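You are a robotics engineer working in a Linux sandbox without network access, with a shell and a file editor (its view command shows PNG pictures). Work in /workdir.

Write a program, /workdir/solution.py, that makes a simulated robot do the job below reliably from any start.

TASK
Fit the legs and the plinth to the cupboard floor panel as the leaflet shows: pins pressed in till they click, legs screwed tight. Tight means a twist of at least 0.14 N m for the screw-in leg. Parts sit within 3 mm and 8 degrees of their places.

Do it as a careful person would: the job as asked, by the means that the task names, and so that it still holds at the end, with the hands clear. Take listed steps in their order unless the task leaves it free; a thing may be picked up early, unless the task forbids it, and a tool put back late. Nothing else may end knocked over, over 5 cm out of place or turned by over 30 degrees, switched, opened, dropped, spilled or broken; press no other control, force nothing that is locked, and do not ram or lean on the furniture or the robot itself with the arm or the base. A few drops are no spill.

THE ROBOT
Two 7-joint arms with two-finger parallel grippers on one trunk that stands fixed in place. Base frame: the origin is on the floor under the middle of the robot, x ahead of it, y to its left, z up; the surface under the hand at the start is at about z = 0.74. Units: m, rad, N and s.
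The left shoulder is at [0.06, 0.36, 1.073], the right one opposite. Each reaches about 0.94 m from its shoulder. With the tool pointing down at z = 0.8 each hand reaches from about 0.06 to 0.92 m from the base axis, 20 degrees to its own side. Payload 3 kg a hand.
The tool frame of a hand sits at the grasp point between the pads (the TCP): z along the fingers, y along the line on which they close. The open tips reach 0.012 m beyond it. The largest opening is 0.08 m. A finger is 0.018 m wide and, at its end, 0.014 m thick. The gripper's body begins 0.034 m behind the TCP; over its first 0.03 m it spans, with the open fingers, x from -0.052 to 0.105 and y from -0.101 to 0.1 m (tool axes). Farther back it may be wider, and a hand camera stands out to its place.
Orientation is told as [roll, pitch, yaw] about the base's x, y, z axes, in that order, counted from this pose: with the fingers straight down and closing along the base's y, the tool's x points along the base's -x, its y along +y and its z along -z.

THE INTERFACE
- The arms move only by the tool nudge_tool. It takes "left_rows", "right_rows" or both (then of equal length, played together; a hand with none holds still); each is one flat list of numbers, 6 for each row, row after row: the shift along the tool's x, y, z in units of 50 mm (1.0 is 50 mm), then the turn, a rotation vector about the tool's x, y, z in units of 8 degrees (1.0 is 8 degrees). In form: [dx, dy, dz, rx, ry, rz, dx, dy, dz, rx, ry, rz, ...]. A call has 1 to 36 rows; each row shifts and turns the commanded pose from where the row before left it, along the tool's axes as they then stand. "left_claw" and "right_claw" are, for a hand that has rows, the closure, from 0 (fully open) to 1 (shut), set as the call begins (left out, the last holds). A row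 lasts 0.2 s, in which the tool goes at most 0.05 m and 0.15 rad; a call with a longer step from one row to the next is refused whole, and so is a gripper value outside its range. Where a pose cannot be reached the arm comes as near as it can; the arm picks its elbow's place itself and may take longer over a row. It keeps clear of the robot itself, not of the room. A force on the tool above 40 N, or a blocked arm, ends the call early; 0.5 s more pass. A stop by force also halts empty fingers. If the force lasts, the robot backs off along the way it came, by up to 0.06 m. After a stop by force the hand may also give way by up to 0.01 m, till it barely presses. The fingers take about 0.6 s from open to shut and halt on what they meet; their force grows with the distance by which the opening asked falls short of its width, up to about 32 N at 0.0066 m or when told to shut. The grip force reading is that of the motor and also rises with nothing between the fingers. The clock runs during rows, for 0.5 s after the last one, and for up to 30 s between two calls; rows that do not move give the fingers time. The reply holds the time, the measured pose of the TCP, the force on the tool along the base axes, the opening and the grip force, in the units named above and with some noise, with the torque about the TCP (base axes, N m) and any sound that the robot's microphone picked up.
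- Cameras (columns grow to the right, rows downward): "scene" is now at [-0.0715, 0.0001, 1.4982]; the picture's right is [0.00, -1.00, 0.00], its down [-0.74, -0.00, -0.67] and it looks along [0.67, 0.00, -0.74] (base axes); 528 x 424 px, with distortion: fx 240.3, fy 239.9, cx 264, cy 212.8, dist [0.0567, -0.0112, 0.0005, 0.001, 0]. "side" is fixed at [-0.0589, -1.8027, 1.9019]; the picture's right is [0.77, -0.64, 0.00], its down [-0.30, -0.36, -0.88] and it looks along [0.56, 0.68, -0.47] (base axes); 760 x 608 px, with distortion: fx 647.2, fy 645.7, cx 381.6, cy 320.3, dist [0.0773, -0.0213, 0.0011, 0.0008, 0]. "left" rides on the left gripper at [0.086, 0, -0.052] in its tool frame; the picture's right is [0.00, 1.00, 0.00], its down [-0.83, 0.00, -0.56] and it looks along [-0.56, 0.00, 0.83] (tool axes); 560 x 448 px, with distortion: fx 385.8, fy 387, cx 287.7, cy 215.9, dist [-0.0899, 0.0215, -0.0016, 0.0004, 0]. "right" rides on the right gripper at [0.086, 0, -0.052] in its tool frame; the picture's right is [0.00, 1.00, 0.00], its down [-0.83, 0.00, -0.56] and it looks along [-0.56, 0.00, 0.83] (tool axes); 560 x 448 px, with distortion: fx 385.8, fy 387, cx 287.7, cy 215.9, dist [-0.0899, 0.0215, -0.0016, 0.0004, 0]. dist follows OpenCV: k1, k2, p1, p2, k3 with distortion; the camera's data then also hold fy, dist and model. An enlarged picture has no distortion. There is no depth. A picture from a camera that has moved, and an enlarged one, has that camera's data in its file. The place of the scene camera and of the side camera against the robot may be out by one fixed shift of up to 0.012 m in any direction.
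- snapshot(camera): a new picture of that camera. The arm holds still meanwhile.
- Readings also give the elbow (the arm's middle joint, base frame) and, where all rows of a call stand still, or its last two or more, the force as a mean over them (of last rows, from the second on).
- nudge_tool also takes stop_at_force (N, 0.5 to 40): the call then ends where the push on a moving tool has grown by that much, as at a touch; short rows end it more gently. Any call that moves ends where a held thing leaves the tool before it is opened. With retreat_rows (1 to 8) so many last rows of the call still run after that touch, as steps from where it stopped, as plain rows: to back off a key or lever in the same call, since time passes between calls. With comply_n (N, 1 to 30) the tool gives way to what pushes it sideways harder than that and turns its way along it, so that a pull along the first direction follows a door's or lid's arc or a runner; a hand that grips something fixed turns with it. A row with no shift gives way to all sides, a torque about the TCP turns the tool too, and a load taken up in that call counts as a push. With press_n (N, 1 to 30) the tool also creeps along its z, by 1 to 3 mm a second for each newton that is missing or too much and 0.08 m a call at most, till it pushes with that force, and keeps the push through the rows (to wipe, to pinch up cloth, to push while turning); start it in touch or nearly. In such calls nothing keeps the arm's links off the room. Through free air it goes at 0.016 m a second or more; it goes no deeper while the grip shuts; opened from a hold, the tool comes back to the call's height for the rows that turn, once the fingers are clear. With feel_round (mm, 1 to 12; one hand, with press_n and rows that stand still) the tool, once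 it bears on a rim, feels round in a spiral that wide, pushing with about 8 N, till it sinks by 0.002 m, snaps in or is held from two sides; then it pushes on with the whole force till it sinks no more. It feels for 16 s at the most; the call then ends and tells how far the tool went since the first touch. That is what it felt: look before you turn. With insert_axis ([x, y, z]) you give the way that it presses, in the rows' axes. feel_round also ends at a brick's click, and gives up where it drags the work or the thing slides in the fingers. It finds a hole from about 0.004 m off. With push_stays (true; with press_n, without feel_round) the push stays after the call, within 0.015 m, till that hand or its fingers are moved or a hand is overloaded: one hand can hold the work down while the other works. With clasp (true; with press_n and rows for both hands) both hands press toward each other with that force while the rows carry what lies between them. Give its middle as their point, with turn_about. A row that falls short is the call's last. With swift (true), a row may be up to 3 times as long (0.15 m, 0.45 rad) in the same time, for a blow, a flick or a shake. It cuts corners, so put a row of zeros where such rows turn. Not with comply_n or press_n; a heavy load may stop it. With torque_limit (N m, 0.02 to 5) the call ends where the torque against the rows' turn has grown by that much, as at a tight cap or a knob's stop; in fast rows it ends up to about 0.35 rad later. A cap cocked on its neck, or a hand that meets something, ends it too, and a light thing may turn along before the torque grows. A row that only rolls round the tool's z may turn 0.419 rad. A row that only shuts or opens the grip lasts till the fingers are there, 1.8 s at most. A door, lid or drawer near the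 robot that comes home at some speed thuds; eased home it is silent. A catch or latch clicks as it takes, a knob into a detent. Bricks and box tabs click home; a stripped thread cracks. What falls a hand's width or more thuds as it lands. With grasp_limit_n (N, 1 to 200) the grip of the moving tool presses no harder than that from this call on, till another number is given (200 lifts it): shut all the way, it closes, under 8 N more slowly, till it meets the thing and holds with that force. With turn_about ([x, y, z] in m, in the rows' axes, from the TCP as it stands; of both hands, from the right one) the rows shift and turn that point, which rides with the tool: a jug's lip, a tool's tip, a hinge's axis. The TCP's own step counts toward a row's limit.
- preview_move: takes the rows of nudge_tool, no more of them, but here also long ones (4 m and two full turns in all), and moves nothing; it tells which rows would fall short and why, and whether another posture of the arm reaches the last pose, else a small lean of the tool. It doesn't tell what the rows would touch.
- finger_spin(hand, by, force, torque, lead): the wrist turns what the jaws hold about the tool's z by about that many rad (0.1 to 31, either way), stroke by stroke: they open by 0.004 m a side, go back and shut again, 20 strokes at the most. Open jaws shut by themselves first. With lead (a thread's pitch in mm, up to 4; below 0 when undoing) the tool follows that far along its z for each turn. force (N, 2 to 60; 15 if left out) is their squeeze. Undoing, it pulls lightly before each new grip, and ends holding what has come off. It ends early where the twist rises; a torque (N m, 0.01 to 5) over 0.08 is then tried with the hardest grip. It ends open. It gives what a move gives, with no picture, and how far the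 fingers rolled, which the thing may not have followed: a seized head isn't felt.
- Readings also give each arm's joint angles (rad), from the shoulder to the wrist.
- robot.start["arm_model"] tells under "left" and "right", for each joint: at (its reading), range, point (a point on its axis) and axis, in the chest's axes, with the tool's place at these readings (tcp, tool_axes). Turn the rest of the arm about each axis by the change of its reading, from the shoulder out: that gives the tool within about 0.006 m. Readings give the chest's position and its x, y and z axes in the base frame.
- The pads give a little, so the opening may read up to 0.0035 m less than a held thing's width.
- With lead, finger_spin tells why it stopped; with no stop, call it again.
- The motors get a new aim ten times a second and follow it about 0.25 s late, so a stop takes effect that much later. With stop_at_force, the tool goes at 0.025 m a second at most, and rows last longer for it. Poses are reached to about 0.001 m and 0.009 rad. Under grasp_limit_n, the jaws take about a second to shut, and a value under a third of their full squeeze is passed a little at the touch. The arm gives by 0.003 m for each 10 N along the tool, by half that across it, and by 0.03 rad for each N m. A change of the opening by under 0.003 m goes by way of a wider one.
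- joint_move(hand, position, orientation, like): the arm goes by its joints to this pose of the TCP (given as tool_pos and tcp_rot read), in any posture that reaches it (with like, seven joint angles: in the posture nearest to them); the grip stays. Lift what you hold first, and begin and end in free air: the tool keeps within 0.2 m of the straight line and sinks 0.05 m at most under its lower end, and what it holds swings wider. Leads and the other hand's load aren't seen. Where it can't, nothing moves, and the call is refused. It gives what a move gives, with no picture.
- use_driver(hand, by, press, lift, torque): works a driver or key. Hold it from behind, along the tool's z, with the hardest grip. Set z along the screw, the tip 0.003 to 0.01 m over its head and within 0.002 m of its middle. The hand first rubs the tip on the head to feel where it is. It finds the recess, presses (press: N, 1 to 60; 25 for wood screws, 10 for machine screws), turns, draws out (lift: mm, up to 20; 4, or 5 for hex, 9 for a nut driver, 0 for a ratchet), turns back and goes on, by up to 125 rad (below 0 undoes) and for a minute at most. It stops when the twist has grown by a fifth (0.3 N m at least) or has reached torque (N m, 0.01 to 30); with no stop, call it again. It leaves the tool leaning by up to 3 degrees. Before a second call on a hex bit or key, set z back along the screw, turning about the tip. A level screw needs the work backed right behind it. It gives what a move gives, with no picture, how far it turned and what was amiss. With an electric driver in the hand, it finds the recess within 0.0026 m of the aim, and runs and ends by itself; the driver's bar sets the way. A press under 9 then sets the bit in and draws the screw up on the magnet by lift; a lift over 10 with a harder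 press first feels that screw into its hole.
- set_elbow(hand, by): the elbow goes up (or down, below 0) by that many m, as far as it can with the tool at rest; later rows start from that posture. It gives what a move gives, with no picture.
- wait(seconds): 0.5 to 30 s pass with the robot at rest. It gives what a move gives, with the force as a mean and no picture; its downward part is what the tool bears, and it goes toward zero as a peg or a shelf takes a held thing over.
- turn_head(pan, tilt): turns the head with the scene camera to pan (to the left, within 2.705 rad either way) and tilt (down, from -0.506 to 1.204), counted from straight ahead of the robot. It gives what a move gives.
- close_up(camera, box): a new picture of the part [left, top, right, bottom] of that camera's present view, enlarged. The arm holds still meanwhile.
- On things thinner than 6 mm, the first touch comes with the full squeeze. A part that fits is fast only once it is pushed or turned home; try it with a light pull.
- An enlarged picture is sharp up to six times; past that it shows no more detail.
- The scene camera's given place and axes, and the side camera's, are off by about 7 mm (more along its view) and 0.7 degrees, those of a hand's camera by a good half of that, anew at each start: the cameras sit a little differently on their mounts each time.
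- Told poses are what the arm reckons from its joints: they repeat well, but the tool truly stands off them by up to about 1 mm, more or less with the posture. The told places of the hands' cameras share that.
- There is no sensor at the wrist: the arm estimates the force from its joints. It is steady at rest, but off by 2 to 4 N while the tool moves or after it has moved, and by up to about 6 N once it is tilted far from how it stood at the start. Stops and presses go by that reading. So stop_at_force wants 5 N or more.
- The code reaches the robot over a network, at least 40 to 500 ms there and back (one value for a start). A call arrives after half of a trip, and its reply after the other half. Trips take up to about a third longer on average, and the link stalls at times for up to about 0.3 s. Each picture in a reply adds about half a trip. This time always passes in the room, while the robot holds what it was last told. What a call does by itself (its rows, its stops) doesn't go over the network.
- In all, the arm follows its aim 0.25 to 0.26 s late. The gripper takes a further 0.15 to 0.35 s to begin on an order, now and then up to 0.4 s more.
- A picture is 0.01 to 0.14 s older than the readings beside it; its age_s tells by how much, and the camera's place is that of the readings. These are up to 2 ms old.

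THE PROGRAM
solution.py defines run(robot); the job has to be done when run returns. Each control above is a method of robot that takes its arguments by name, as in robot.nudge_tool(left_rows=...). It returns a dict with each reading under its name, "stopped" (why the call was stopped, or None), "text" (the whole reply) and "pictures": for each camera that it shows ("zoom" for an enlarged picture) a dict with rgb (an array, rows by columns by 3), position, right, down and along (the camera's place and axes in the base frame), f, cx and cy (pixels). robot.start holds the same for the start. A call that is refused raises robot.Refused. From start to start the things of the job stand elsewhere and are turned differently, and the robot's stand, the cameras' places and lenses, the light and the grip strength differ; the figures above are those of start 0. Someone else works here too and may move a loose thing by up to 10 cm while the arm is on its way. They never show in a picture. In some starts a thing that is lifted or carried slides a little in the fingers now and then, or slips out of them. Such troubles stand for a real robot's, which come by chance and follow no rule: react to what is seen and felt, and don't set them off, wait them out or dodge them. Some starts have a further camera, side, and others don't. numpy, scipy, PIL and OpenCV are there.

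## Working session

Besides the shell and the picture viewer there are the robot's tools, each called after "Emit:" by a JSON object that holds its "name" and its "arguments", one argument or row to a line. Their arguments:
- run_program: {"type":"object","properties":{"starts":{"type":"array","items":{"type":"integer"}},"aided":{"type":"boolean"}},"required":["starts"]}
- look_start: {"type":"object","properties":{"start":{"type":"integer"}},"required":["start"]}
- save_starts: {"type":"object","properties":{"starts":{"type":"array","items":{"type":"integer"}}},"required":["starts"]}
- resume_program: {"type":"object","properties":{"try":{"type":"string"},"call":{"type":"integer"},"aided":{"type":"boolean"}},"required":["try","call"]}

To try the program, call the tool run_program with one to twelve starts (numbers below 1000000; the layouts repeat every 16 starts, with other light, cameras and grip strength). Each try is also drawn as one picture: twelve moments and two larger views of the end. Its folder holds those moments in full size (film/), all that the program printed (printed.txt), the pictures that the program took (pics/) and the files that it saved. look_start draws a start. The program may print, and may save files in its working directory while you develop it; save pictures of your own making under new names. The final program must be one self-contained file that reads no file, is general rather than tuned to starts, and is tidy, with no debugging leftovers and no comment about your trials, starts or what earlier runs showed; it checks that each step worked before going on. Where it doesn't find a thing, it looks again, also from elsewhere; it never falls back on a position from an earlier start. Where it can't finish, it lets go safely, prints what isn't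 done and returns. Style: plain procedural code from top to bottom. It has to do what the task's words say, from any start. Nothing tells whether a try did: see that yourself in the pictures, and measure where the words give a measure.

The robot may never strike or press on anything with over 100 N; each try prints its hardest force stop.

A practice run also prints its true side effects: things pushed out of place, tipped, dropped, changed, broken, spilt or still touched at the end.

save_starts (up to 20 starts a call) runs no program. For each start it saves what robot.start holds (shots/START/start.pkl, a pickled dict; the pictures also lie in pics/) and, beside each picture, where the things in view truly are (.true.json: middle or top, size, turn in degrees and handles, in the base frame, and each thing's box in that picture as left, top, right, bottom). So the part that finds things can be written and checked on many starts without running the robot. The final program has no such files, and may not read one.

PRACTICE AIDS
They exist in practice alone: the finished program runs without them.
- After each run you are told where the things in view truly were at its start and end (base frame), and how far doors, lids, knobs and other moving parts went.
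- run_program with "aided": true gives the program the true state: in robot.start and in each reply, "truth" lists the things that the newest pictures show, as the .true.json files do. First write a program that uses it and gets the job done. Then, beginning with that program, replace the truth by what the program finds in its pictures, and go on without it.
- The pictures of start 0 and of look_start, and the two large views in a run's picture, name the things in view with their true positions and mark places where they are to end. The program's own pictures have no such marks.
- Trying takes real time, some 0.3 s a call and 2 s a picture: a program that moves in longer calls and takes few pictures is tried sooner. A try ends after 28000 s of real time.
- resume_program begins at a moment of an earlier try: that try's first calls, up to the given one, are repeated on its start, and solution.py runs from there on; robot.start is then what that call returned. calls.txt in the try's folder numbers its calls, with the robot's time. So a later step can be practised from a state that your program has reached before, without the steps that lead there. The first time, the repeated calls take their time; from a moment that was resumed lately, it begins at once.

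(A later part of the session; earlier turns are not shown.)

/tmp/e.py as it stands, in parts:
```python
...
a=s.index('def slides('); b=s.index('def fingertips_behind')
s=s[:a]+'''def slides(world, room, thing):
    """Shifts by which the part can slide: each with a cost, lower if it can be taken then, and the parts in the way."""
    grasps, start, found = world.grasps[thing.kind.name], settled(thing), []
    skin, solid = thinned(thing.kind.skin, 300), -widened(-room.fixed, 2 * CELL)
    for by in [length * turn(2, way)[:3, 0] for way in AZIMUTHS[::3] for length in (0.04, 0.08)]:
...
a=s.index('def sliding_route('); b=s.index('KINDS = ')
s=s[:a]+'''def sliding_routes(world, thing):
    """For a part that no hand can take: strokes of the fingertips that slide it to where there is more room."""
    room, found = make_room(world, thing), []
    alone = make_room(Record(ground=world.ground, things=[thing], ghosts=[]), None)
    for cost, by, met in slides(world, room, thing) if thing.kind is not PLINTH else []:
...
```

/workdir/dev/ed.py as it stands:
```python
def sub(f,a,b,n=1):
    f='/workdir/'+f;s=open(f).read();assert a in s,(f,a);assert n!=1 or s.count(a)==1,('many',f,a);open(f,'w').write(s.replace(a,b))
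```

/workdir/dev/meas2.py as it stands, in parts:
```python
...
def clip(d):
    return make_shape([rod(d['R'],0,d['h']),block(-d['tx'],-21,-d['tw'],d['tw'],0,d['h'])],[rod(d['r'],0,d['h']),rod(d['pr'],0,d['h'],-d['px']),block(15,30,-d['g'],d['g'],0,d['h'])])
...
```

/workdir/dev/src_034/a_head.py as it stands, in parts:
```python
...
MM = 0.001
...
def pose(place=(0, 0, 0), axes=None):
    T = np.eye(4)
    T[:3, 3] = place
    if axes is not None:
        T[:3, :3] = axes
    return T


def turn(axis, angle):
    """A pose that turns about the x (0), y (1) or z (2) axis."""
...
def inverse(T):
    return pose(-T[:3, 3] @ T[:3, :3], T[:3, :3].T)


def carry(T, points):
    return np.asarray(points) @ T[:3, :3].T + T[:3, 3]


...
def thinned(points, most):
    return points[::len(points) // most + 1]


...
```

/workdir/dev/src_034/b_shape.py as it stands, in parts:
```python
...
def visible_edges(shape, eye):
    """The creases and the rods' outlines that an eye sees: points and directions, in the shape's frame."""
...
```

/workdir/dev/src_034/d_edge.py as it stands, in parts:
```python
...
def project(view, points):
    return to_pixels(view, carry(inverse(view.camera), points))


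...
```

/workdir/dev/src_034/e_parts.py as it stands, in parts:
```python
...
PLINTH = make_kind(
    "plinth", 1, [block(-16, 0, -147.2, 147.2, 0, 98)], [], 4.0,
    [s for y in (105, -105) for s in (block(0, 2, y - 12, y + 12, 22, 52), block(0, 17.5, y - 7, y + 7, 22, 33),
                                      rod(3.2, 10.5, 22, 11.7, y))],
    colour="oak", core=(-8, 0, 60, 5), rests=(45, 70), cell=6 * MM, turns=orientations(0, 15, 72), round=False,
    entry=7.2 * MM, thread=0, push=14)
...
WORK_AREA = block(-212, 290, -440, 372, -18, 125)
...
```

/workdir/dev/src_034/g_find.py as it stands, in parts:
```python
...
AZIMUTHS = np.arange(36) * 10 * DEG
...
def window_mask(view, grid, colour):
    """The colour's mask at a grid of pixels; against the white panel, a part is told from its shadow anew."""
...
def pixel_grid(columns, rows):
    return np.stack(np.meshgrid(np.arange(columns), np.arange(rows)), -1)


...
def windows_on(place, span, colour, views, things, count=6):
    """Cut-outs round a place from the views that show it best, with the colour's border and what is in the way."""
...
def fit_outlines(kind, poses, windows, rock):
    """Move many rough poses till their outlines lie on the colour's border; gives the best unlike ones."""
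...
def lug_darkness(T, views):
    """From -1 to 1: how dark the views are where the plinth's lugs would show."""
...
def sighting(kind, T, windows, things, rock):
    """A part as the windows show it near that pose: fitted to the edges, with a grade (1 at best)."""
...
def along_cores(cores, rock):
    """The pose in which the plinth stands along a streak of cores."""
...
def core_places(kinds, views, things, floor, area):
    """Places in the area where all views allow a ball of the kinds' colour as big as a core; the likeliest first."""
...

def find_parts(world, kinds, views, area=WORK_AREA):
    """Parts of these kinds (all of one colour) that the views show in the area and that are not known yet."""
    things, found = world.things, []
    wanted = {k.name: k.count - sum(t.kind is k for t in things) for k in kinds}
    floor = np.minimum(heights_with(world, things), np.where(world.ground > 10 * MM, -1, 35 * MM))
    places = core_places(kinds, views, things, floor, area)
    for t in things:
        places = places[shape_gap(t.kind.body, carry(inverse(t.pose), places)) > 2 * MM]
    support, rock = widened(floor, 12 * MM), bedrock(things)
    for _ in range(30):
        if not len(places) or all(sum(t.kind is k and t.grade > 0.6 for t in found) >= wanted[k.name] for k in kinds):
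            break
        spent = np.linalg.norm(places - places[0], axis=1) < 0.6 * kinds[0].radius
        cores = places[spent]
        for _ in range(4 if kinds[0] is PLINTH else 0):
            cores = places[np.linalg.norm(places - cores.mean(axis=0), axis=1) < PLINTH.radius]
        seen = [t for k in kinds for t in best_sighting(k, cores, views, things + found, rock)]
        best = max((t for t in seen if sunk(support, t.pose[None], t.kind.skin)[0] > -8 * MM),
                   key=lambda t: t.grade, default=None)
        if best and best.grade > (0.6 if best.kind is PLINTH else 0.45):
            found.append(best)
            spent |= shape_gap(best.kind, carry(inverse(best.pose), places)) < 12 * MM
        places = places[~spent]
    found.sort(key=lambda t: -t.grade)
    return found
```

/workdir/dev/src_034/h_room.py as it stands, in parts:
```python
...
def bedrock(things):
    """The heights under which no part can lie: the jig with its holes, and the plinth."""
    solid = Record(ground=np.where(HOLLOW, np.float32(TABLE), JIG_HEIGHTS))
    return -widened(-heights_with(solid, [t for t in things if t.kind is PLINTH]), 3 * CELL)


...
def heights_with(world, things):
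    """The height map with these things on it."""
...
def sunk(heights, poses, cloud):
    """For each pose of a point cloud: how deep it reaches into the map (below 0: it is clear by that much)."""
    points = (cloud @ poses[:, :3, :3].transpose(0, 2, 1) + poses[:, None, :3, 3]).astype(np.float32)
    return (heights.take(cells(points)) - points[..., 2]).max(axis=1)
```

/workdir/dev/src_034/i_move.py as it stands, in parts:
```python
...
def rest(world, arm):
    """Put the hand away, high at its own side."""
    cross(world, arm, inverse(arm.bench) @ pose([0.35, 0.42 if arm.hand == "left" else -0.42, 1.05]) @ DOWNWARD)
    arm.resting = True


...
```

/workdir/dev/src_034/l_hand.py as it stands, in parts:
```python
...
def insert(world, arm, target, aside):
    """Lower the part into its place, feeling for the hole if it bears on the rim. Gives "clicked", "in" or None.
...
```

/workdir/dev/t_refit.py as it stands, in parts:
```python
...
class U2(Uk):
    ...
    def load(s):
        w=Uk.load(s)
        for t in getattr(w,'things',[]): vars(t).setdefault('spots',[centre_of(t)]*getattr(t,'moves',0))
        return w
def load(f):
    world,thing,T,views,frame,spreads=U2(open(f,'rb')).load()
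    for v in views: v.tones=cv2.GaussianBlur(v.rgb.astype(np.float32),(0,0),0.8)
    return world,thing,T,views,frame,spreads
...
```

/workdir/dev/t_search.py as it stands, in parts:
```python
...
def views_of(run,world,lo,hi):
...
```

```bash
cd /workdir && cat src/d_edge.py src/f_view.py src/h_room.py; cat dev/t_pl2.py dev/t_z.py; for f in runs/02[3-9]*/log.txt runs/034*/log.txt; do grep -B1 "SETBACK.*slipped" $f | grep '^    #' | sed 's/stopped in row \([0-9]*\).*/row \1/' | cut -c5-120; done
```

```text
# ---------------------------------------------------------------- fitting a shape to the edges in pictures

def to_pixels(view, q):
    """Pixels of points that are given in the camera's frame."""
    return view.f * q[..., :2] / np.maximum(q[..., 2:], 0.01) + view.centre


def project(view, points):
    return to_pixels(view, carry(inverse(view.camera), points))


def in_frame(view, uv, border=2):
    rows, columns = view.rgb.shape[:2]
    return (uv[..., 0] > border) & (uv[..., 0] < columns - 1 - border) & \
           (uv[..., 1] > border) & (uv[..., 1] < rows - 1 - border)


def sample(image, uv):
    uv = uv.astype(np.float32)
    return cv2.remap(image, uv[..., 0], uv[..., 1], cv2.INTER_LINEAR, borderMode=cv2.BORDER_REPLICATE)


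def match_edges(shape, T, view, reach, screens):
    """For each edge point that the view should show, the three best steps in colour across the edge."""
    seen_as = inverse(view.camera) @ T
    points, ways = visible_edges(shape, inverse(seen_as)[:3, 3])
    keep = in_frame(view, to_pixels(view, carry(seen_as, points)), 4)
    for screen, at in list(screens) + [(view.fingers, view.tool)]:
        local = inverse(at)
        keep &= ~hidden_by(screen, carry(local @ T, points), carry(local, view.camera[:3, 3]))
    if keep.sum() < 6:
        return None
    points, ways = points[keep], ways[keep]
    q = carry(seen_as, points)
    uv = to_pixels(view, q)
    along = unit(to_pixels(view, carry(seen_as, points + 0.1 * MM * ways)) - uv)
    normal = np.c_[-along[:, 1], along[:, 0]]
    pixel = float(np.median(q[:, 2])) / view.f
    pitch = max(reach / pixel / 14, 0.7)
    count = max(int(reach / pixel / pitch), 3) + 2
    offsets = np.arange(-count, count + 1) * pitch
    line = uv[:, None] + offsets[None, :, None] * normal[:, None]
    breadth = min(0.6 * MM / pixel, 4.0)
    profile = np.mean([sample(view.tones, line + k * breadth * along[:, None]) for k in (-1, -0.5, 0, 0.5, 1)], axis=0)
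    change = np.linalg.norm(profile[:, 2:] - profile[:, :-2], axis=2) + 1e-3
    contrast = change / (profile[:, 1:-1].mean(axis=2) + 25)
    before, here, after = change[:, :-2], change[:, 1:-1], change[:, 2:]
    peaks = np.where((here >= before) & (here > after), contrast[:, 1:-1], 0)
    best = np.argsort(-peaks, axis=1)[:, :3]
    a, b, c, height = (np.take_along_axis(m, best, axis=1) for m in (before, here, after, peaks))
    where = offsets[2:-2][best] + pitch * np.clip(0.5 * (a - c) / np.minimum(a - 2 * b + c, -1e-9), -0.5, 0.5)
    floor = min(2.5 * np.percentile(contrast, 30) + 0.01, 0.09)
    strength = np.clip(height / floor - 0.8, 0, None)
    return Record(view=view, points=points, normal=normal, pixel=pixel, strength=strength / (1 + strength),
                  target=(uv * normal).sum(axis=1)[:, None] + where)


def edge_terms(match, T, width):
    """Weights, misfits (pixels) and their slopes for a step of the thing and for a step of the camera."""
    view = match.view
    seen_as = inverse(view.camera) @ T
    q = carry(seen_as, match.points)
    misfit = (to_pixels(view, q) * match.normal).sum(axis=1)[:, None] - match.target
    scale = max(width / match.pixel, 0.7)
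    belief = match.strength * np.exp(-0.5 * (misfit / scale) ** 2)
    total = belief.sum(axis=1)
    weight = total / (total + 0.15) * match.strength.max(axis=1) / (1 + (0.15 * MM / match.pixel) ** 2)
    slope = view.f / q[:, 2:] * np.c_[match.normal, -(match.normal * q[:, :2]).sum(axis=1) / q[:, 2]]
    own = slope @ seen_as[:3, :3]
    return Record(weight=weight, misfit=(belief * misfit).sum(axis=1) / (total + 1e-12), support=belief.max(axis=1),
                  by_thing=np.c_[own, np.cross(match.points, own)], by_camera=-np.c_[slope, np.cross(q, slope)])


def firmness(T, frame, spreads):
    """How firmly a pose is known, given its spread (mm, degrees) along and about the axes of some frame."""
    seen = inverse(frame) @ T
    R = seen[:3, :3]
    mixing = np.block([[R, np.cross(seen[:3, 3], R.T).T], [0 * R, R]]) / (np.repeat([MM, DEG], 3) * spreads)[:, None]
    return 4 * mixing.T @ mixing


def fit_pose(shape, T, views, reaches, screens, stiffness=np.zeros((6, 6))):
    """Move the pose till the shape's edges lie on those in the views. Gives the pose and the share of edges met.

    reaches: how far (mm) each round looks for edges. screens: shapes that may stand in front.
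    stiffness: how firmly the given pose is known already.
    """
    given, matches = T, []
    damping = np.diag(1 / np.r_[[10 * MM] * 3, [0.3] * 3] ** 2)
    for reach in reaches:
        matches = [m for m in (match_edges(shape, T, v, reach * MM, screens) for v in views) if m]
        if not matches:
            return T, 0.0
        for width in (0.6, 0.45, 0.3):
            normal, right = stiffness + damping, stiffness @ pose_step(inverse(given) @ T)
            for t in (edge_terms(m, T, width * reach * MM) for m in matches):
                normal += t.by_thing.T * t.weight @ t.by_thing
                right += t.by_thing.T * t.weight @ t.misfit
            T = T @ step_pose(-np.linalg.solve(normal, right))
    support = np.concatenate([edge_terms(m, T, 0.4 * MM).support for m in matches])
    return T, float(np.minimum(support / 0.5, 1).mean())


# ---------------------------------------------------------------- pictures, the panel and the cameras' true places

def make_view(arm, picture):
    view = Record(arm=arm, rgb=picture["rgb"], f=picture["f"], centre=np.array([picture["cx"], picture["cy"]]),
                  tones=cv2.GaussianBlur(picture["rgb"].astype(np.float32), (0, 0), 0.8), told=told_camera(picture),
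                  fingers=Record(solids=finger_blocks(arm.opening), cuts=[]))
    place_view(view)
    return view


def place_view(view):
    """Set the poses of the view's camera and hand in the bench frame."""
    told = inverse(view.arm.bench) @ view.told
    view.camera, view.tool = told @ view.arm.mount, told @ inverse(view.arm.lens)


def white_mask(view):
    """The bright colourless surfaces of a picture."""
    least = view.tones.min(axis=2)
    shade = view.tones / np.median(view.tones[least >= np.percentile(least, 80)], axis=0)
    least, most = shade.min(axis=2), shade.max(axis=2)
    pale = cv2.GaussianBlur(np.clip(least - 1.5 * (most - least), 0, None), (0, 0), 1)
    mask = (pale > 0.5 * np.percentile(pale, 92)).astype(np.float32)
    return cv2.morphologyEx(mask, cv2.MORPH_OPEN, np.ones((7, 7)))


def locate_panel(view, height):
    """The panel's rough pose in a view from above, and how well it fits (1 at best)."""
    cell = 3 * MM
    ticks = np.arange(-110, 111) * cell
    plain = np.stack(np.meshgrid(ticks, ticks, [0.0], indexing="ij"), -1)[:, :, 0]
    corner = np.r_[view.camera[:2, 3], height]
    uv = project(view, plain + corner)
    seen = np.where(in_frame(view, uv), 2 * sample(white_mask(view), uv) - 1, 0).astype(np.float32)
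    patch = plain[35:-35, 35:-35]
    best = (0, None)
    for yaw in np.arange(-40, 41, 2) * DEG:
        flat = carry(turn(2, -yaw), patch)[..., :2]
        gap = np.maximum(PANEL.lo[:2] - flat, flat - PANEL.hi[:2]).max(axis=-1)
        pattern = np.where(gap < 0, 1.0, -1.0) * (gap < 18 * MM) * np.where(gap > -18 * MM, 1, 0.2)
        score = cv2.filter2D(seen, -1, pattern / abs(pattern).sum(), borderType=cv2.BORDER_CONSTANT)
        at = np.unravel_index(score.argmax(), score.shape)
        if score[at] > best[0]:
            best = (float(score[at]), pose(plain[at] + corner) @ turn(2, yaw))
    return best[::-1]


def calibrate(arm, views):
    """Fit the panel's pose and the camera's place on its mount to views of the panel. Gives the share of edges met."""
    outline, face = make_shape(PANEL.solids, edge_spacing=4, skin_spacing=20), Record(**vars(PANEL))
    for shape in (outline, face):
        shape.edges, shape.ways = (a[shape.edges[:, 2] > -0.1 * MM] for a in (shape.edges, shape.ways))
    masks = [Record(**{**vars(v), "tones": cv2.blur(np.dstack([200 * white_mask(v)] * 3), (3, 3))}) for v in views]
    stiffness = np.r_[np.zeros(6), 4 / np.array([4 * MM] * 3 + [0.008] * 3) ** 2]
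    for reach in (30, 20, 14, 10, 7, 5, 3, 2, 1.5, 1.5):
        shape, shown = (outline, masks) if reach > 2 else (face, views)
        matches = [m for m in (match_edges(shape, np.eye(4), v, reach * MM, []) for v in shown) if m]
        for width in (0.6, 0.45, 0.3):
            normal, right = np.diag(stiffness + 100.0), stiffness * np.r_[np.zeros(6), pose_step(arm.mount)]
            terms = [edge_terms(m, np.eye(4), width * reach * MM) for m in matches]
            for t in terms:
                slopes = np.c_[t.by_thing, t.by_camera]
                normal += slopes.T * t.weight @ slopes
                right += slopes.T * t.weight @ t.misfit
            change = -np.linalg.solve(normal, right)
            arm.bench, arm.mount = arm.bench @ step_pose(change[:6]), arm.mount @ step_pose(change[6:])
            for v in views + masks:
                place_view(v)
    spots = np.stack(np.meshgrid(np.linspace(-0.12, 0.09, 15), np.linspace(-0.13, 0.13, 15), 0.0), -1).reshape(1, -1, 3)
    arm.white = np.median(np.vstack([sample(v.tones, project(v, spots))[in_frame(v, project(v, spots))]
                                     for v in views]), axis=0)
    return float(np.minimum(np.concatenate([t.support for t in terms]) / 0.5, 1).mean()) if matches else 0.0


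# ---------------------------------------------------------------- height maps of the bench

CELL = 1.5 * MM
MAP_CORNER = np.array([-330, -570]) * MM
MAP_POINTS = MAP_CORNER + CELL * np.stack(np.meshgrid(np.arange(580), np.arange(760), indexing="ij"), -1)


def cells(points):
    i = np.clip((points[..., :2] - MAP_CORNER) / CELL + 0.5, 0, np.array(MAP_POINTS.shape[:2]) - 1).astype(np.int32)
    return i[..., 0] * MAP_POINTS.shape[1] + i[..., 1]


def widened(heights, by):
    side = 2 * int(round(by / CELL)) + 1
    brush = cv2.getStructuringElement(cv2.MORPH_ELLIPSE if side > 3 else cv2.MORPH_RECT, (side, side))
    return cv2.dilate(heights, brush)


def footprint(s):
    return solid_gap(s, np.dstack([MAP_POINTS, np.full(MAP_POINTS.shape[:2], (s.lo[2] + s.hi[2]) / 2)])) < 0


JIG_HEIGHTS = np.max([np.where(footprint(s), s.hi[2], TABLE) for s in JIG.solids], axis=0).astype(np.float32)
HOLLOW = np.any([footprint(s) for s in PANEL.cuts + RACK_HOLES], axis=0)


def fixed_heights(far_edge):
    """The table, the jig, the clutter and the leaflets' stands: one leans away from the parts, two toward them."""
    x, y = MAP_POINTS[..., 0], MAP_POINTS[..., 1]
    beyond = np.max([x - far_edge, -0.5 - y, np.minimum(y - 0.41, x - 0.04), np.minimum(x - 0.235, -0.15 - y)], axis=0)
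    slopes = TABLE + np.clip(beyond / np.tan(25 * DEG), 0, 0.29)
    blocks = [np.where(footprint(s), s.hi[2], TABLE) for s in OVERHANGS + [CLUTTER]]
    return np.max([JIG_HEIGHTS, slopes] + blocks, axis=0).astype(np.float32)


def bedrock(things):
    """The heights under which no part can lie: the jig with its holes, and the plinth."""
    solid = Record(ground=np.where(HOLLOW, np.float32(TABLE), JIG_HEIGHTS))
    return -widened(-heights_with(solid, [t for t in things if t.kind is PLINTH]), 3 * CELL)


def table_edge(views):
    """For each column of the map, where the bare table ends at the foot of the leaflet."""
    plane = np.dstack([MAP_POINTS, np.full(MAP_POINTS.shape[:2], TABLE)])
    green = sum(in_frame(v, uv) * sample(colour_mask(v.tones / v.arm.white, "green"), uv)
                for v, uv in ((v, project(v, plane)) for v in views))
    bare = ndimage.binary_opening(green > 0, iterations=3)
    return np.maximum(ndimage.median_filter((bare * MAP_POINTS[..., 0]).max(axis=0), 61), 0.255)


def heights_with(world, things):
    """The height map with these things on it."""
    heights = world.ground.copy()
    for t in things:
        points = carry(t.pose, t.kind.skin)
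        np.maximum.at(heights.reshape(-1), cells(points), points[:, 2])
    return -widened(-widened(heights, 2 * CELL), 2 * CELL)


def sunk(heights, poses, cloud):
    """For each pose of a point cloud: how deep it reaches into the map (below 0: it is clear by that much)."""
    points = (cloud @ poses[:, :3, :3].transpose(0, 2, 1) + poses[:, None, :3, 3]).astype(np.float32)
    return (heights.take(cells(points)) - points[..., 2]).max(axis=1)


# t_pl2.py run state lo hi kind : replay a search over the whole area for one kind
import sys;sys.path.insert(0,'/workdir/dev'); args=sys.argv[1:]; sys.argv=sys.argv[:1]
import t_refit; from t_search import *
g=vars(t_refit)
_s=g['sighting']; _c=g['core_places']
V=os.environ.get('V')
def s(kind,T,*a):
    r=_s(kind,T,*a)
    if V and r.grade>float(V): print('    ',P(r.pose),'%.2f'%r.grade)
    return r
def c(*a):
    r=_c(*a)
    if V: print('cores',len(r),r[:5]*1000, r.min(axis=0)*1000 if len(r) else '', r.max(axis=0)*1000 if len(r) else '')
    return r
g['sighting']=s; g['core_places']=c
for a in args:
    run,st,lo,hi,kn=a.split(','); kind={k.name:k for k in KINDS}[kn]
    w=U2(open(f'/workdir/runs/{run}/dbg/state{int(st):03d}.pkl','rb')).load(); views=views_of(run,w,int(lo),int(hi))
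    print('known',[(P(t.pose)) for t in w.things if t.kind is kind and not t.fitted],len(views))
    w.things=[t for t in w.things if t.fitted or (t.kind is not kind and kind is not PLINTH)]; t0=time.time()
    for t in find_parts(w,[kind],views): print(run,P(t.pose),'%.2f'%t.grade,'%.0fs'%(time.time()-t0),flush=True)
import sys;sys.path.insert(0,'/workdir/dev'); args=sys.argv[1:]; sys.argv=sys.argv[:1]
import t_refit; from t_search import *
for a in args:
    run,st,lo,hi,kn=a.split(','); kind={k.name:k for k in KINDS}[kn]
    w=U2(open(f'/workdir/runs/{run}/dbg/state{int(st):03d}.pkl','rb')).load(); views=views_of(run,w,int(lo),int(hi)); w.grasps=grasp_tables()
    w.things=[t for t in w.things if t.fitted or t.kind is not kind]; w.ghosts=[]
    take_stock(w,views); print([(P(t.pose),round(t.grade,2)) for t in w.things if t.kind is kind and not t.fitted])
    for n in range(4):
        kind_,goals=[(k,open_goals(w,gs)) for k,gs in GOALS if open_goals(w,gs)][0]
        if kind_ is not kind: break
        r=next_route(w,[t for t in w.things if t.kind is kind and not t.fitted],goals)
        if not r: print('STUCK'); break
        if r.sliding: print('SLIDE',P(r.thing.pose),P(r.target),P(r.stands[0][1])); break
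        G=w.grasps[r.thing.kind.name]
        print(r.thing.kind.name,P(r.thing.pose),r.arm.hand,'c%.1f'%r.cost,'w%.0f'%(G.width[r.grasp]*1000),'tool',P(r.start@G.approach[r.grasp]),'HAND'*(r.meeting is not None),'PARK'*(r.goal is None),'->',P(r.target))
        r.thing.pose=r.target; r.thing.spots.append(centre_of(r.thing))
        if r.goal is not None: r.thing.fitted=True; r.thing.goal=r.goal
#66 192s l nudge_ rows=29 (61.9,105.2,74.3 t1.5 y179.8) F [ 0.1 -0.4  1.7] o0.0  
#67 198s l nudge_ rows=12 (-17.5,147.7,124.3 t0.6 y-8.6) F [ 0.1 -2.1  0.2] o0.0 row 7
#430 838s l nudge_ rows=15 (-39.3,115.8,111.2 t14.3 y162.8) F [1.3 0.4 0.6] o0.0 row 13
#237 530s l nudge_ rows=4 stop_at_force=16 (146.7,0.5,102.8 t0.4 y89.9) F [ 2.5 -1.6 -0.5] o0.0  
#368 857s r nudge_ rows=4 (103.9,-321.0,129.0 t0.6 y169.2) F [ 1.7  2.6 -0.2] o0.0 row 4
#66 204s l nudge_ rows=30 (62.3,105.6,71.0 t0.9 y160.2) F [-1.8  0.1  0.2] o0.0 row 30
#89 261s l nudge_ rows=4 (-55.4,161.7,90.8 t3.4 y-159.9) F [-1.  -0.1 -0.9] o0.0  
#494 1348s r nudge_ rows=4 (-42.0,-217.6,133.8 t0.1 y172.9) F [ 2.5 -0.2 -1.3] o0.0 row 4
#403 817s r nudge_ rows=5 stop_at_force=16 (-42.1,-304.6,104.4 t0.4 y170.0) F [ 0.3 -1.5  0.4] o0.0 row 5
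#454 995s r nudge_ rows=13 (-60.6,-107.7,177.7 t0.3 y179.8) F [-0.3 -1.3  0.8] o0.0 row 12
#329 773s l nudge_ rows=25 (86.1,218.2,109.9 t0.2 y110.8) F [ 0.9 -1.4  0.2] o0.0 row 7
#467 1223s r nudge_ rows=4 (-131.1,-306.0,134.9 t0.4 y-88.1) F [-0.4  0.5 -0.4] o0.0 row 4
#488 1274s r nudge_ rows=4 stop_at_force=16 (-111.4,-302.1,61.7 t15.1 y178.7) F [-0.4  0.6 -1.4] o0.0  
#168 405s r nudge_ rows=16 (132.9,-338.1,183.0 t0.6 y-149.0) F [-0.6  0.  -0.4] o0.0 heard: thud | row 12
#332 753s r nudge_ rows=4 (200.2,16.1,76.8 t23.0 y17.8) F [ 0.9 -0.8  0.7] o0.0 row 4
#429 1074s r nudge_ rows=4 (138.4,-341.3,130.4 t0.5 y172.2) F [-1.   1.2 -2.2] o0.0 row 4
#516 1292s r nudge_ rows=4 stop_at_force=16 (190.5,-59.7,103.3 t0.4 y-89.8) F [ 1.1  1.2 -1.7] o0.0 row 4
#140 324s l nudge_ rows=4 (110.8,75.3,90.1 t20.2 y-0.4) F [-1.6  0.7 -1.4] o0.0 row 4
#235 533s l nudge_ rows=23 (-22.5,104.4,120.0 t0.8 y-10.6) F [-0.9 -0.7  1. ] o0.0 heard: thud | row 21
#138 377s l nudge_ rows=4 (119.1,302.8,88.4 t15.3 y168.2) F [0.5 0.3 0.5] o0.0 row 4
#300 810s r nudge_ rows=5 stop_at_force=16 (-131.8,-217.6,105.2 t0.6 y112.9) F [-1.2  1.5 -2.1] o0.0 row 5
#624 1870s l nudge_ rows=5 stop_at_force=16 (-167.7,-18.3,103.9 t0.0 y90.0) F [1.9 0.4 0.9] o0.0 row 5
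#65 211s l nudge_ rows=5 stop_at_force=16 (201.2,320.6,54.7 t0.5 y11.6) F [ 0.5 -0.8 -2.2] o0.0 row 5
#109 309s l nudge_ rows=4 stop_at_force=16 (-126.3,304.9,59.7 t0.6 y14.5) F [ 1.5 -0.2 -2.5] o0.0 row 4
#332 750s l nudge_ rows=20 (24.1,105.4,72.6 t0.7 y179.9) F [-0.1 -1.5 -0.3] o0.0 heard: thud | row 19
#159 361s r nudge_ rows=5 stop_at_force=16 (64.9,-106.8,49.5 t7.4 y-179.7) F [ 1.8  0.  -2.7] o0.0  
#201 444s l nudge_ rows=4 (196.5,223.4,88.4 t14.4 y109.5) F [-0.4  0.7 -2.6] o0.0  
#143 352s l nudge_ rows=4 (-79.7,-106.7,109.8 t39.6 y-165.1) F [ 0.2 -1.3 -0.2] o0.0 row 4
#264 619s r nudge_ rows=26 (-22.8,105.3,122.8 t0.7 y-9.8) F [ 2.8  2.1 -1.4] o0.0 heard: thud | row 23
```

```bash
cd /workdir && cat dev/t_search.py dev/t_refit.py dev/ed.py; cat src/b_shape.py | sed -n 1,137p; ls runs/034_start76/dbg | grep state | tail -5; sed -n '680,690p' runs/034_start76/calls.txt | cut -c1-200; wc -l runs/034_start76/calls.txt; grep -l plinth runs/03[0-2]*/log.txt | xargs grep -h "CHAOS plinth"
```

```text
# t_search.py run refit-call lo hi [x y]: replay a search; the world comes from a refit/state pickle, views from pics lo..hi
import sys;sys.path.insert(0,'/workdir/dev')
from t_refit import *
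import json,re
from sh import PICS
def views_of(run,world,lo,hi):
    hand={};h='l'
    for l in open(f'/workdir/runs/{run}/log.txt'):
        m=re.match(r'    #(\d+) \d+s (\w)',l)
        if m: hand[int(m.group(1))]=m.group(2)
    out=[]
    for n in range(lo,hi+1):
        f=PICS(run).get(n,'none')
        if os.path.exists(f+'.png'):
            p=json.load(open(f+'.json'));p['rgb']=cv2.imread(f+'.png')[...,::-1].copy()
            arm=world.arms[hand[max(k for k in hand if k<n)]=='r'];arm.opening=0.08;out.append(make_view(arm,p));out[-1].n=n
    return out
if __name__=='__main__':
  for a in sys.argv[1:]:
    run,st,lo,hi,kind,x,y=a.split(',');f=f'/workdir/runs/{run}/dbg/'
    world=load(f+f'{int(st):03d}_refit.pkl')[0] if os.path.exists(f+f'{int(st):03d}_refit.pkl') else U2(open(f+f'state{int(st):03d}.pkl','rb')).load()
    place=np.array([float(x),float(y),0])*MM
    t=min((t for t in world.things if t.kind.name==kind),key=lambda t:np.linalg.norm(centre_of(t)-place));world.things=[u for u in world.things if u is not t]
    world.ghosts=[];known=list(world.things);views=views_of(run,world,int(lo),int(hi))
    area=Record(lo=np.maximum(place-0.14,WORK_AREA.lo),hi=np.minimum(place+0.14,WORK_AREA.hi));t0=time.time()
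    r=take_stock(world,views,area)
    print(a,len(views),r,'was',P(t.pose),[(u.kind.name,P(u.pose),round(u.grade,2)) for u in world.things if not any(u is k for k in known)],'%.0fs'%(time.time()-t0),flush=True)
import sys,glob,os
os.chdir('/tmp')
src=''.join(open(f).read() for f in sorted(glob.glob('/workdir/src/*.py')))
exec(src); exec(open('/workdir/dev/trace.py').read().split('def wrap(')[0])
GT=None
class U2(Uk):
    def persistent_load(s,n): return None if n in('robot','grasps') else Uk.persistent_load(s,n)
    def load(s):
        w=Uk.load(s)
        for t in getattr(w,'things',[]): vars(t).setdefault('spots',[centre_of(t)]*getattr(t,'moves',0))
        return w
def load(f):
    world,thing,T,views,frame,spreads=U2(open(f,'rb')).load()
    for v in views: v.tones=cv2.GaussianBlur(v.rgb.astype(np.float32),(0,0),0.8)
    return world,thing,T,views,frame,spreads
if __name__=='__main__':
  _l=likeness; _f=fit_pose; got={}
  def likeness(*a): got['l']=_l(*a); return got['l']
  def fit_pose(*a): r=_f(*a); got['e']=r[1]; return r
  for run in sys.argv[1:]:
    for f in sorted(glob.glob(f'/workdir/runs/{run}_refit.pkl')):
        world,thing,T,views,frame,spreads=load(f); got['l']=(0,0)
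        if any(a.held is thing for a in world.arms): T=thing.pose; spreads=(0.7,0.7,0.7,0.3,1,1)
        R,g=refit(world,thing,T,views,frame,spreads)
        o='g %.2f e %.2f alike %.2f shown %.2f'%(g,got['e'],*got['l']);neg=[]
        for d in ((0.03,0,0),(0,0.03,0),(-0.012,0,0)):
            got['l']=(0,0);g=refit(world,thing,shifted(T,d),views,frame,spreads)[1];neg.append('%.2f/%.2f'%(got['e'],got['l'][0]))
        print(f.split('start')[1][:2],f[-13:-10],thing.kind.name,'held' if any(a.held is thing for a in world.arms) else '',len(views),o,'neg',*neg)
def sub(f,a,b,n=1):
    f='/workdir/'+f;s=open(f).read();assert a in s,(f,a);assert n!=1 or s.count(a)==1,('many',f,a);open(f,'w').write(s.replace(a,b))
# ---------------------------------------------------------------- shapes, built of rods and blocks (given in mm)

def rod(radius, z0, z1, x=0.0, y=0.0, top_radius=None):
    r1 = radius if top_radius is None else top_radius
    r = max(radius, r1)
    return Record(round=True, r0=radius * MM, r1=r1 * MM, axis=np.array([x, y]) * MM,
                  lo=np.array([x - r, y - r, z0]) * MM, hi=np.array([x + r, y + r, z1]) * MM)


def block(x0, x1, y0, y1, z0, z1):
    return Record(round=False, lo=np.array([x0, y0, z0]) * MM, hi=np.array([x1, y1, z1]) * MM)


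def solid_gap(s, p):
    """How far the points lie outside one rod or block (below 0: inside), never overrated."""
    if not s.round:
        return np.maximum(s.lo - p, p - s.hi).max(axis=-1)
    z = p[..., 2]
    radius = s.r0 + (s.r1 - s.r0) * np.clip((z - s.lo[2]) / (s.hi[2] - s.lo[2]), 0, 1)
    aside = np.hypot(p[..., 0] - s.axis[0], p[..., 1] - s.axis[1]) - radius
    return np.maximum(aside, np.maximum(s.lo[2] - z, z - s.hi[2]))


def shape_gap(shape, p):
    gap = np.min([solid_gap(s, p) for s in shape.solids], axis=0)
    for c in shape.cuts:
        gap = np.maximum(gap, -solid_gap(c, p))
    return gap


def spread(a, b, spacing):
    n = max(int(round((b - a) / spacing)), 1)
    return a + (np.arange(n) + 0.5) * (b - a) / n


def solid_edges(s, spacing):
    """Points on the edges of one rod or block, and the edges' directions."""
    points, ways = [], []
    if s.round:
        for r, z in ((s.r0, s.lo[2]), (s.r1, s.hi[2])):
            a = spread(0, 2 * np.pi, min(spacing / r, 0.3))
            points.append(np.c_[s.axis[0] + r * np.cos(a), s.axis[1] + r * np.sin(a), 0 * a + z])
            ways.append(np.c_[-np.sin(a), np.cos(a), 0 * a])
    else:
        for k in range(3):
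            along = spread(s.lo[k], s.hi[k], spacing)
            for u in (s.lo, s.hi):
                for v in (s.lo, s.hi):
                    p = np.zeros((len(along), 3))
                    p[:, k], p[:, (k + 1) % 3], p[:, (k + 2) % 3] = along, u[(k + 1) % 3], v[(k + 2) % 3]
                    points.append(p)
                    ways.append(np.tile(np.eye(3)[k], (len(along), 1)))
    return np.vstack(points), np.vstack(ways)


def solid_skin(s, spacing):
    """Points all over the surface of one rod or block."""
    ticks = [np.linspace(a, b, int(np.ceil((b - a) / spacing)) + 1) for a, b in zip(s.lo, s.hi)]
    if s.round:
        rings = [(s.r0 + (s.r1 - s.r0) * (z - s.lo[2]) / (s.hi[2] - s.lo[2]), z) for z in ticks[2]]
        rings += [(r, z) for rim, z in (rings[0], rings[-1]) for r in np.arange(spacing / 3, rim, spacing)]
        circles = [(r, z, spread(0, 2 * np.pi, spacing / r)) for r, z in rings]
        return np.vstack([np.c_[s.axis[0] + r * np.cos(a), s.axis[1] + r * np.sin(a), 0 * a + z]
                          for r, z, a in circles])
    faces = [[t[[0, -1]] if i == k else t for i, t in enumerate(ticks)] for k in range(3)]
    return np.vstack([np.stack(np.meshgrid(*face), -1).reshape(-1, 3) for face in faces])


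def make_shape(solids, cuts=(), edge_spacing=2.0, skin_spacing=1.5):
    """A shape with its true edges (creases of the whole body) and a cloud of surface points."""
    through = [Record(**{**vars(c), "lo": c.lo - 0.2 * MM * UP, "hi": c.hi + 0.2 * MM * UP}) for c in cuts]
    shape = Record(solids=list(solids), cuts=through, spacing=edge_spacing * MM)
    every = list(solids) + list(cuts)
    points, ways = (np.vstack(a) for a in zip(*[solid_edges(s, shape.spacing) for s in every]))
    across = unit(np.cross(ways, [0.37, 0.55, 0.75]))
    a = spread(0, 2 * np.pi, np.pi / 16)[:, None, None]
    ring = points + 0.25 * MM * (np.cos(a) * across + np.sin(a) * np.cross(ways, across))
    filled = (shape_gap(shape, ring) < 0).mean(axis=0)
    crease = (abs(filled - 0.5) > 0.08) & (filled > 0.1) & (filled < 0.9)
    shape.edges, shape.ways, shape.convex = points[crease], ways[crease], filled[crease] < 0.5
    skin = np.vstack([solid_skin(s, skin_spacing * MM) for s in every])
    shape.skin = skin[abs(shape_gap(shape, skin)) < 0.05 * MM]
    shape.lo, shape.hi = shape.skin.min(axis=0), shape.skin.max(axis=0)
    shape.middle = (shape.lo + shape.hi) / 2
    shape.radius = np.linalg.norm(shape.skin - shape.middle, axis=1).max()
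    return shape


def ray_span(s, start, way):
    """Where rays enter and leave one rod or block."""
    way = np.where(abs(way) < 1e-9, 1e-9, way)
    a, b = (s.lo - start) / way, (s.hi - start) / way
    enter, leave = np.minimum(a, b).max(axis=1), np.maximum(a, b).min(axis=1)
    if s.round:
        off, flat = start[:, :2] - s.axis, way[:, :2]
        square, mixed = (flat ** 2).sum(axis=1), (off * flat).sum(axis=1)
        root = np.sqrt(np.maximum(mixed ** 2 - square * ((off ** 2).sum(axis=1) - min(s.r0, s.r1) ** 2), 0))
        enter, leave = np.maximum(enter, (-mixed - root) / square), np.minimum(leave, (root - mixed) / square)
    return enter, leave


def hidden_by(shape, points, eye, least=0.6 * MM):
    """Which points the shape hides from the eye; all in the shape's frame."""
    reach = np.linalg.norm(eye - points, axis=1)
    way = (eye - points) / reach[:, None]
    cuts = [ray_span(c, points, way) for c in shape.cuts]
    hidden = np.zeros(len(points), bool)
    for s in shape.solids:
        enter, leave = ray_span(s, points, way)
        enter = np.maximum(enter, 0)
        through = leave - enter
        for a, b in cuts:
            through -= np.maximum(np.minimum(leave, b) - np.maximum(enter, a), 0)
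        hidden |= (through > least) & (leave < reach)
    return hidden


def visible_edges(shape, eye):
    """The creases and the rods' outlines that an eye sees: points and directions, in the shape's frame."""
    points, ways = [shape.edges], [shape.ways]
    for s in shape.solids:
        if s.round and s.hi[2] - s.lo[2] > 3 * MM:
            off, slope = eye[:2] - s.axis, (s.r1 - s.r0) / (s.hi[2] - s.lo[2])
            cosine = (s.r0 + slope * (eye[2] - s.lo[2])) / max(np.hypot(*off), 1e-9)
            if abs(cosine) < 0.95:
                z = spread(s.lo[2], s.hi[2], shape.spacing / 2)
                r = s.r0 + slope * (z - s.lo[2])
                for a in np.arctan2(off[1], off[0]) + np.array([-1, 1]) * np.arccos(cosine):
                    p = np.c_[s.axis[0] + r * np.cos(a), s.axis[1] + r * np.sin(a), z]
                    p = p[abs(shape_gap(shape, p)) < 0.05 * MM]
                    points.append(p)
                    ways.append(np.tile(unit(np.array([slope * np.cos(a), slope * np.sin(a), 1])), (len(p), 1)))
    points, ways = np.vstack(points), np.vstack(ways)
    seen = ~hidden_by(shape, points, eye) & (abs((unit(eye - points) * ways).sum(axis=1)) < 0.95)
    return points[seen], ways[seen]


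state588.pkl
state612.pkl
state641.pkl
state696.pkl
state753.pkl
680 2067.5 s close_up
681 2076.1 s nudge_tool
682 2078.2 s nudge_tool
683 2078.7 s close_up
684 2087.4 s nudge_tool
685 2090.4 s nudge_tool
686 2090.9 s close_up
687 2096.2 s nudge_tool
688 2096.7 s close_up
689 2102.4 s nudge_tool
690 2102.9 s close_up
811 runs/034_start76/calls.txt
```

```bash
cd /workdir && export OMP_NUM_THREADS=1 OPENBLAS_NUM_THREADS=1 && cat > dev/t_fall.py <<'E'
import sys;sys.path.insert(0,'/workdir/dev'); args=sys.argv[1:]; sys.argv=sys.argv[:1]
import t_refit; from t_search import *
run,st,lo,hi=args[0].split(',')
w=U2(open(f'/workdir/runs/{run}/dbg/state{int(st):03d}.pkl','rb')).load(); views=views_of(run,w,int(lo),int(hi))
things=w.things=[t for t in w.things if t.kind is not PLINTH]
print(len(views))
floor = np.minimum(heights_with(w, things), np.where(w.ground > 10 * MM, -1, 35 * MM))
t0=time.time()
cores=core_places([Record(**{**vars(PLINTH),'rests':(4,40)})],views,things,floor,WORK_AREA)
print(len(cores),time.time()-t0)
im=np.zeros((900,700,3),np.uint8)
for p in cores[np.argsort(cores[:,2])]: cv2.circle(im,(int(400-p[1]*1000),int(350-p[0]*1000)),3,(255,int(np.clip(p[2]*3000+60,0,255)),0),-1)
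for p in cores[:20]: cv2.circle(im,(int(400-p[1]*1000),int(350-p[0]*1000)),3,(0,0,255),-1)
ms=[]
for v in views[:6]:
    m=window_mask(v,pixel_grid(*v.rgb.shape[1::-1]),'oak'); i=v.rgb[...,::-1].copy(); i[m>0]=i[m>0]//2+np.array([0,0,127],np.uint8); ms.append(cv2.resize(i,(375,300)))
while len(ms)<6: ms.append(ms[0]*0)
cv2.imwrite('/workdir/v/a.png',np.hstack([im,np.vstack([np.hstack(ms[k:k+2]) for k in (0,2,4)])]))
E
python dev/t_fall.py 034_start76,641,626,641
```

```text
6
4433 1.7646193504333496
```

View /workdir/v/a.png

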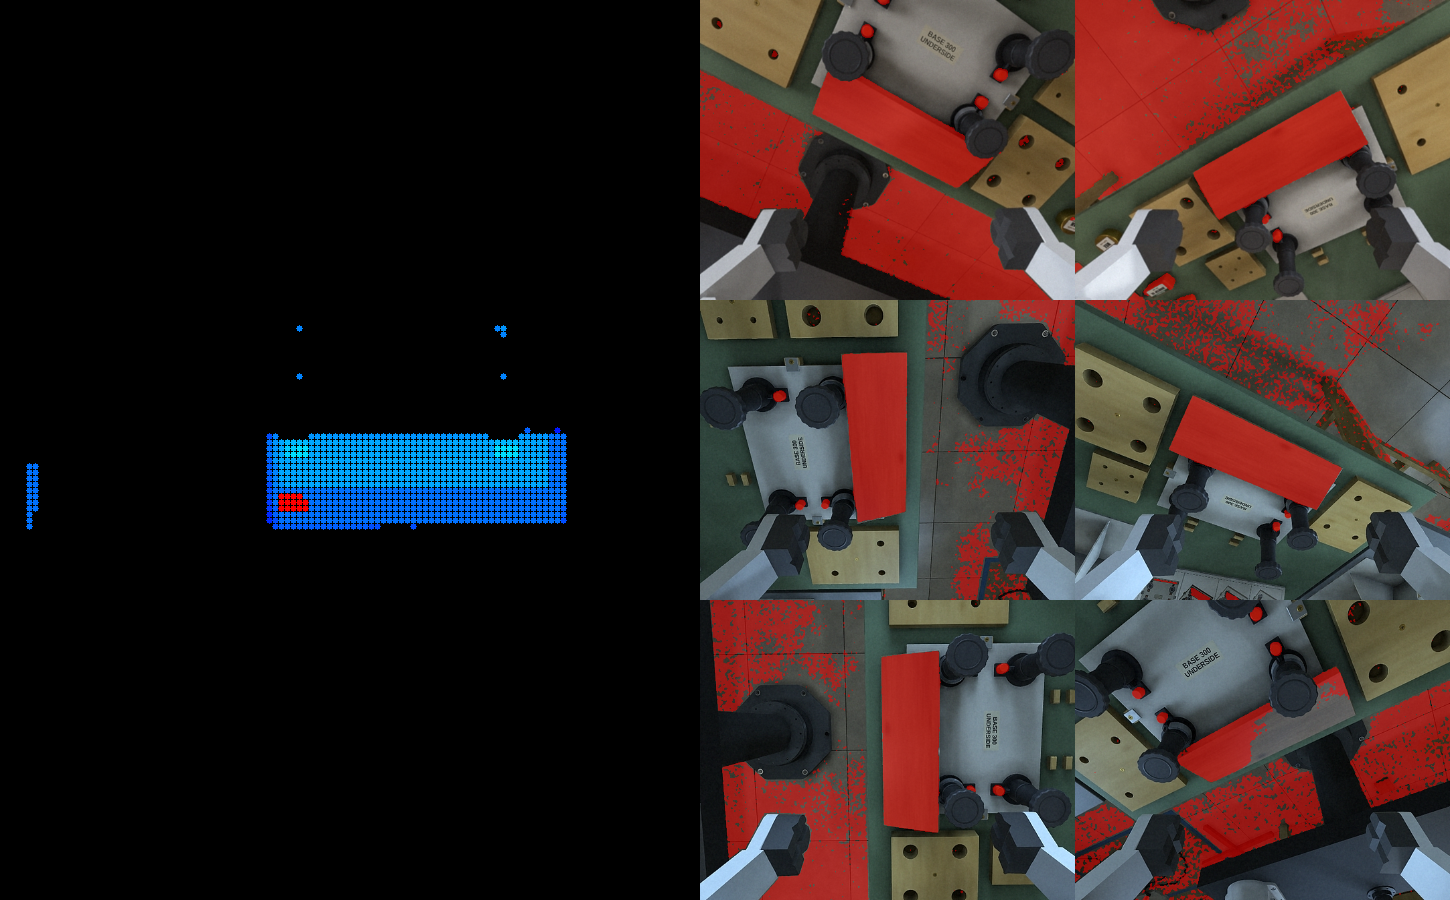

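```bash
cd /workdir && export OMP_NUM_THREADS=1 OPENBLAS_NUM_THREADS=1 && cat > /tmp/e1.py <<'E'
import sys; sys.path.insert(0,'/workdir/dev')
from ed import sub
sub('src/g_find.py','''    floor = np.minimum(heights_with(world, things), np.where(world.ground > 10 * MM, -1, 35 * MM))
    places = core_places(kinds, views, things, floor, area)
''','''    floor = resting_heights(world)
    places = core_places(kinds, views, things, floor, area)
''')
sub('src/g_find.py','''        cores = places[spent]
        for _ in range(4 if kinds[0] is PLINTH else 0):
            cores = places[np.linalg.norm(places - cores.mean(axis=0), axis=1) < PLINTH.radius]
''','''        cores = streak(places, places[spent]) if kinds[0] is PLINTH else places[spent]
''')
sub('src/g_find.py','''def find_parts(''','''def resting_heights(world):
    """The heights on which a loose part may have come to rest."""
    return np.minimum(heights_with(world, world.things), np.where(world.ground > 10 * MM, -1, 35 * MM))


def streak(places, cores):
    """The places that belong to the same plinth as these cores."""
    for _ in range(4):
        cores = places[np.linalg.norm(places - cores.mean(axis=0), axis=1) < PLINTH.radius]
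    return cores


def find_parts(''')
sub('src/g_find.py','''    found.sort(key=lambda t: -t.grade)
    return found
''','''    found.sort(key=lambda t: -t.grade)
    return found


def find_fallen_plinth(world, views, area):
    """The plinth as it lies if it has fallen over; a list of one, or of none."""
    things, rock, board = world.things, bedrock(world.things), pose([-8 * MM, 0, 49 * MM])
    places = core_places([Record(**{**vars(PLINTH), "rests": (4, 40)})], views, things, resting_heights(world), area)
    cores = streak(places, np.array([min(thinned(places, 50), key=lambda p: np.linalg.norm(places - p, axis=1).sum())])
                   ) if len(places) > 300 else []
    windows = windows_on(cores.mean(axis=0), 1.6 * PLINTH.radius, "oak", views, things) if len(cores) else []
    if not windows:
        return []
    starts = np.array([along_cores(cores, rock) @ board @ turn(1, tilt) @ inverse(board) for tilt in AZIMUTHS])
    starts[:, 2, 3] += sunk(rock, starts, PLINTH.skin)
    seen = [sighting(PLINTH, T, windows, things, rock) for T in fit_outlines(PLINTH, starts, windows, rock)]
    for best in sorted(seen, key=lambda t: -t.grade)[:1]:
        seen = [sighting(PLINTH, best.pose @ board @ flip @ inverse(board), windows, things, rock)
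                for flip in [np.eye(4)] + [turn(axis, np.pi) for axis in range(3)]]
    return seen
''')
E
python /tmp/e1.py; cat > dev/t_fall.py <<'E'
import sys;sys.path.insert(0,'/workdir/dev'); args=sys.argv[1:]; sys.argv=sys.argv[:1]
import t_refit; from t_search import *
g=vars(t_refit); _s=g['sighting']
def Q(T): return '(c %s up %s long %s)'%(carry(T,[-0.008,0,0.049])*1000,T[:3,2]*100,T[:3,1]*100)
def s(kind,T,windows,things,rock):
    r=_s(kind,T,windows,things,rock); print('    ',Q(r.pose),'%.2f'%r.grade,'lug %.1f'%lug_darkness(r.pose,[w.view for w in windows]),'sunk %.1f'%(sunk(rock,r.pose[None],PLINTH.skin)[0]*1000)); return r
g['sighting']=s
for a in args:
    run,st,lo,hi=a.split(',')
    w=U2(open(f'/workdir/runs/{run}/dbg/state{int(st):03d}.pkl','rb')).load(); views=views_of(run,w,int(lo),int(hi))
    w.things=[t for t in w.things if t.kind is not PLINTH]; t0=time.time()
    r=find_fallen_plinth(w,views,WORK_AREA); print(a,len(views),[(Q(t.pose),round(t.grade,2)) for t in r[:1]],'%.0fs'%(time.time()-t0))
    if r:
        ims=[]
        for v in (views*6)[:6]:
            im=v.rgb[...,::-1].copy(); p,_=visible_edges(PLINTH,(inverse(r[0].pose)@v.camera)[:3,3])
            for u in project(v,carry(r[0].pose,p)): cv2.circle(im,(int(u[0]),int(u[1])),2,(0,255,255),-1)
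            ims.append(cv2.resize(im,(500,400)))
        cv2.imwrite('/workdir/v/a.png',np.vstack([np.hstack(ims[:3]),np.hstack(ims[3:])]))
E
python dev/t_fall.py 034_start76,641,626,633 034_start76,641,626,641
```

```text
     (c [-131.7  -19.9   16.6] up [94.5  0.4 32.8] long [   0.4 -100.    -0.1]) 0.67 lug -0.8 sunk -8.3
     (c [-131.7  -19.9   16.6] up [94.5  0.4 32.8] long [   0.4 -100.    -0.1]) 0.67 lug -0.8 sunk -8.3
     (c [-131.7  -19.8   16.7] up [-94.5  -0.4 -32.7] long [ -0.4 100.    0.1]) 0.66 lug -0.8 sunk -8.4
     (c [-131.7  -19.8   16.7] up [-94.5  -0.4 -32.7] long [   0.4 -100.    -0.1]) 0.85 lug 0.0 sunk 2.3
     (c [-131.7  -19.8   16.7] up [94.5  0.4 32.7] long [ -0.4 100.    0.1]) 0.85 lug 0.0 sunk -1.0
034_start76,641,626,633 2 [('(c [-131.7  -19.9   16.6] up [94.5  0.4 32.8] long [   0.4 -100.    -0.1])', np.float64(0.67))] 2s
     (c [-139.6  -22.7  -27.8] up [  3.1  -2.9 -99.9] long [-6.9 99.7 -3.1]) -0.01 lug -0.9 sunk 77.0
     (c [-139.7  -22.   -26.5] up [ -2.5   1.4 100. ] long [-7.1 99.7 -1.6]) 0.06 lug -0.7 sunk 75.4
     (c [-131.6  -20.2   16.1] up [-94.5  -0.3 -32.7] long [ -0.4 100.    0.3]) 0.63 lug -0.9 sunk -7.6
     (c [-131.6  -20.2   16.1] up [-94.5  -0.3 -32.7] long [ -0.4 100.    0.3]) 0.63 lug -0.9 sunk -7.6
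     (c [-131.6  -20.2   16.1] up [94.5  0.3 32.7] long [   0.4 -100.    -0.3]) 0.63 lug -0.9 sunk -7.5
     (c [-131.6  -20.2   16.1] up [94.5  0.3 32.7] long [ -0.4 100.    0.3]) 0.81 lug 0.0 sunk -0.2
     (c [-131.6  -20.2   16.2] up [-94.5  -0.3 -32.7] long [   0.4 -100.    -0.3]) 0.81 lug 0.0 sunk 3.1
034_start76,641,626,641 6 [('(c [-131.6  -20.2   16.1] up [-94.5  -0.3 -32.7] long [ -0.4 100.    0.3])', np.float64(0.63))] 6s
```

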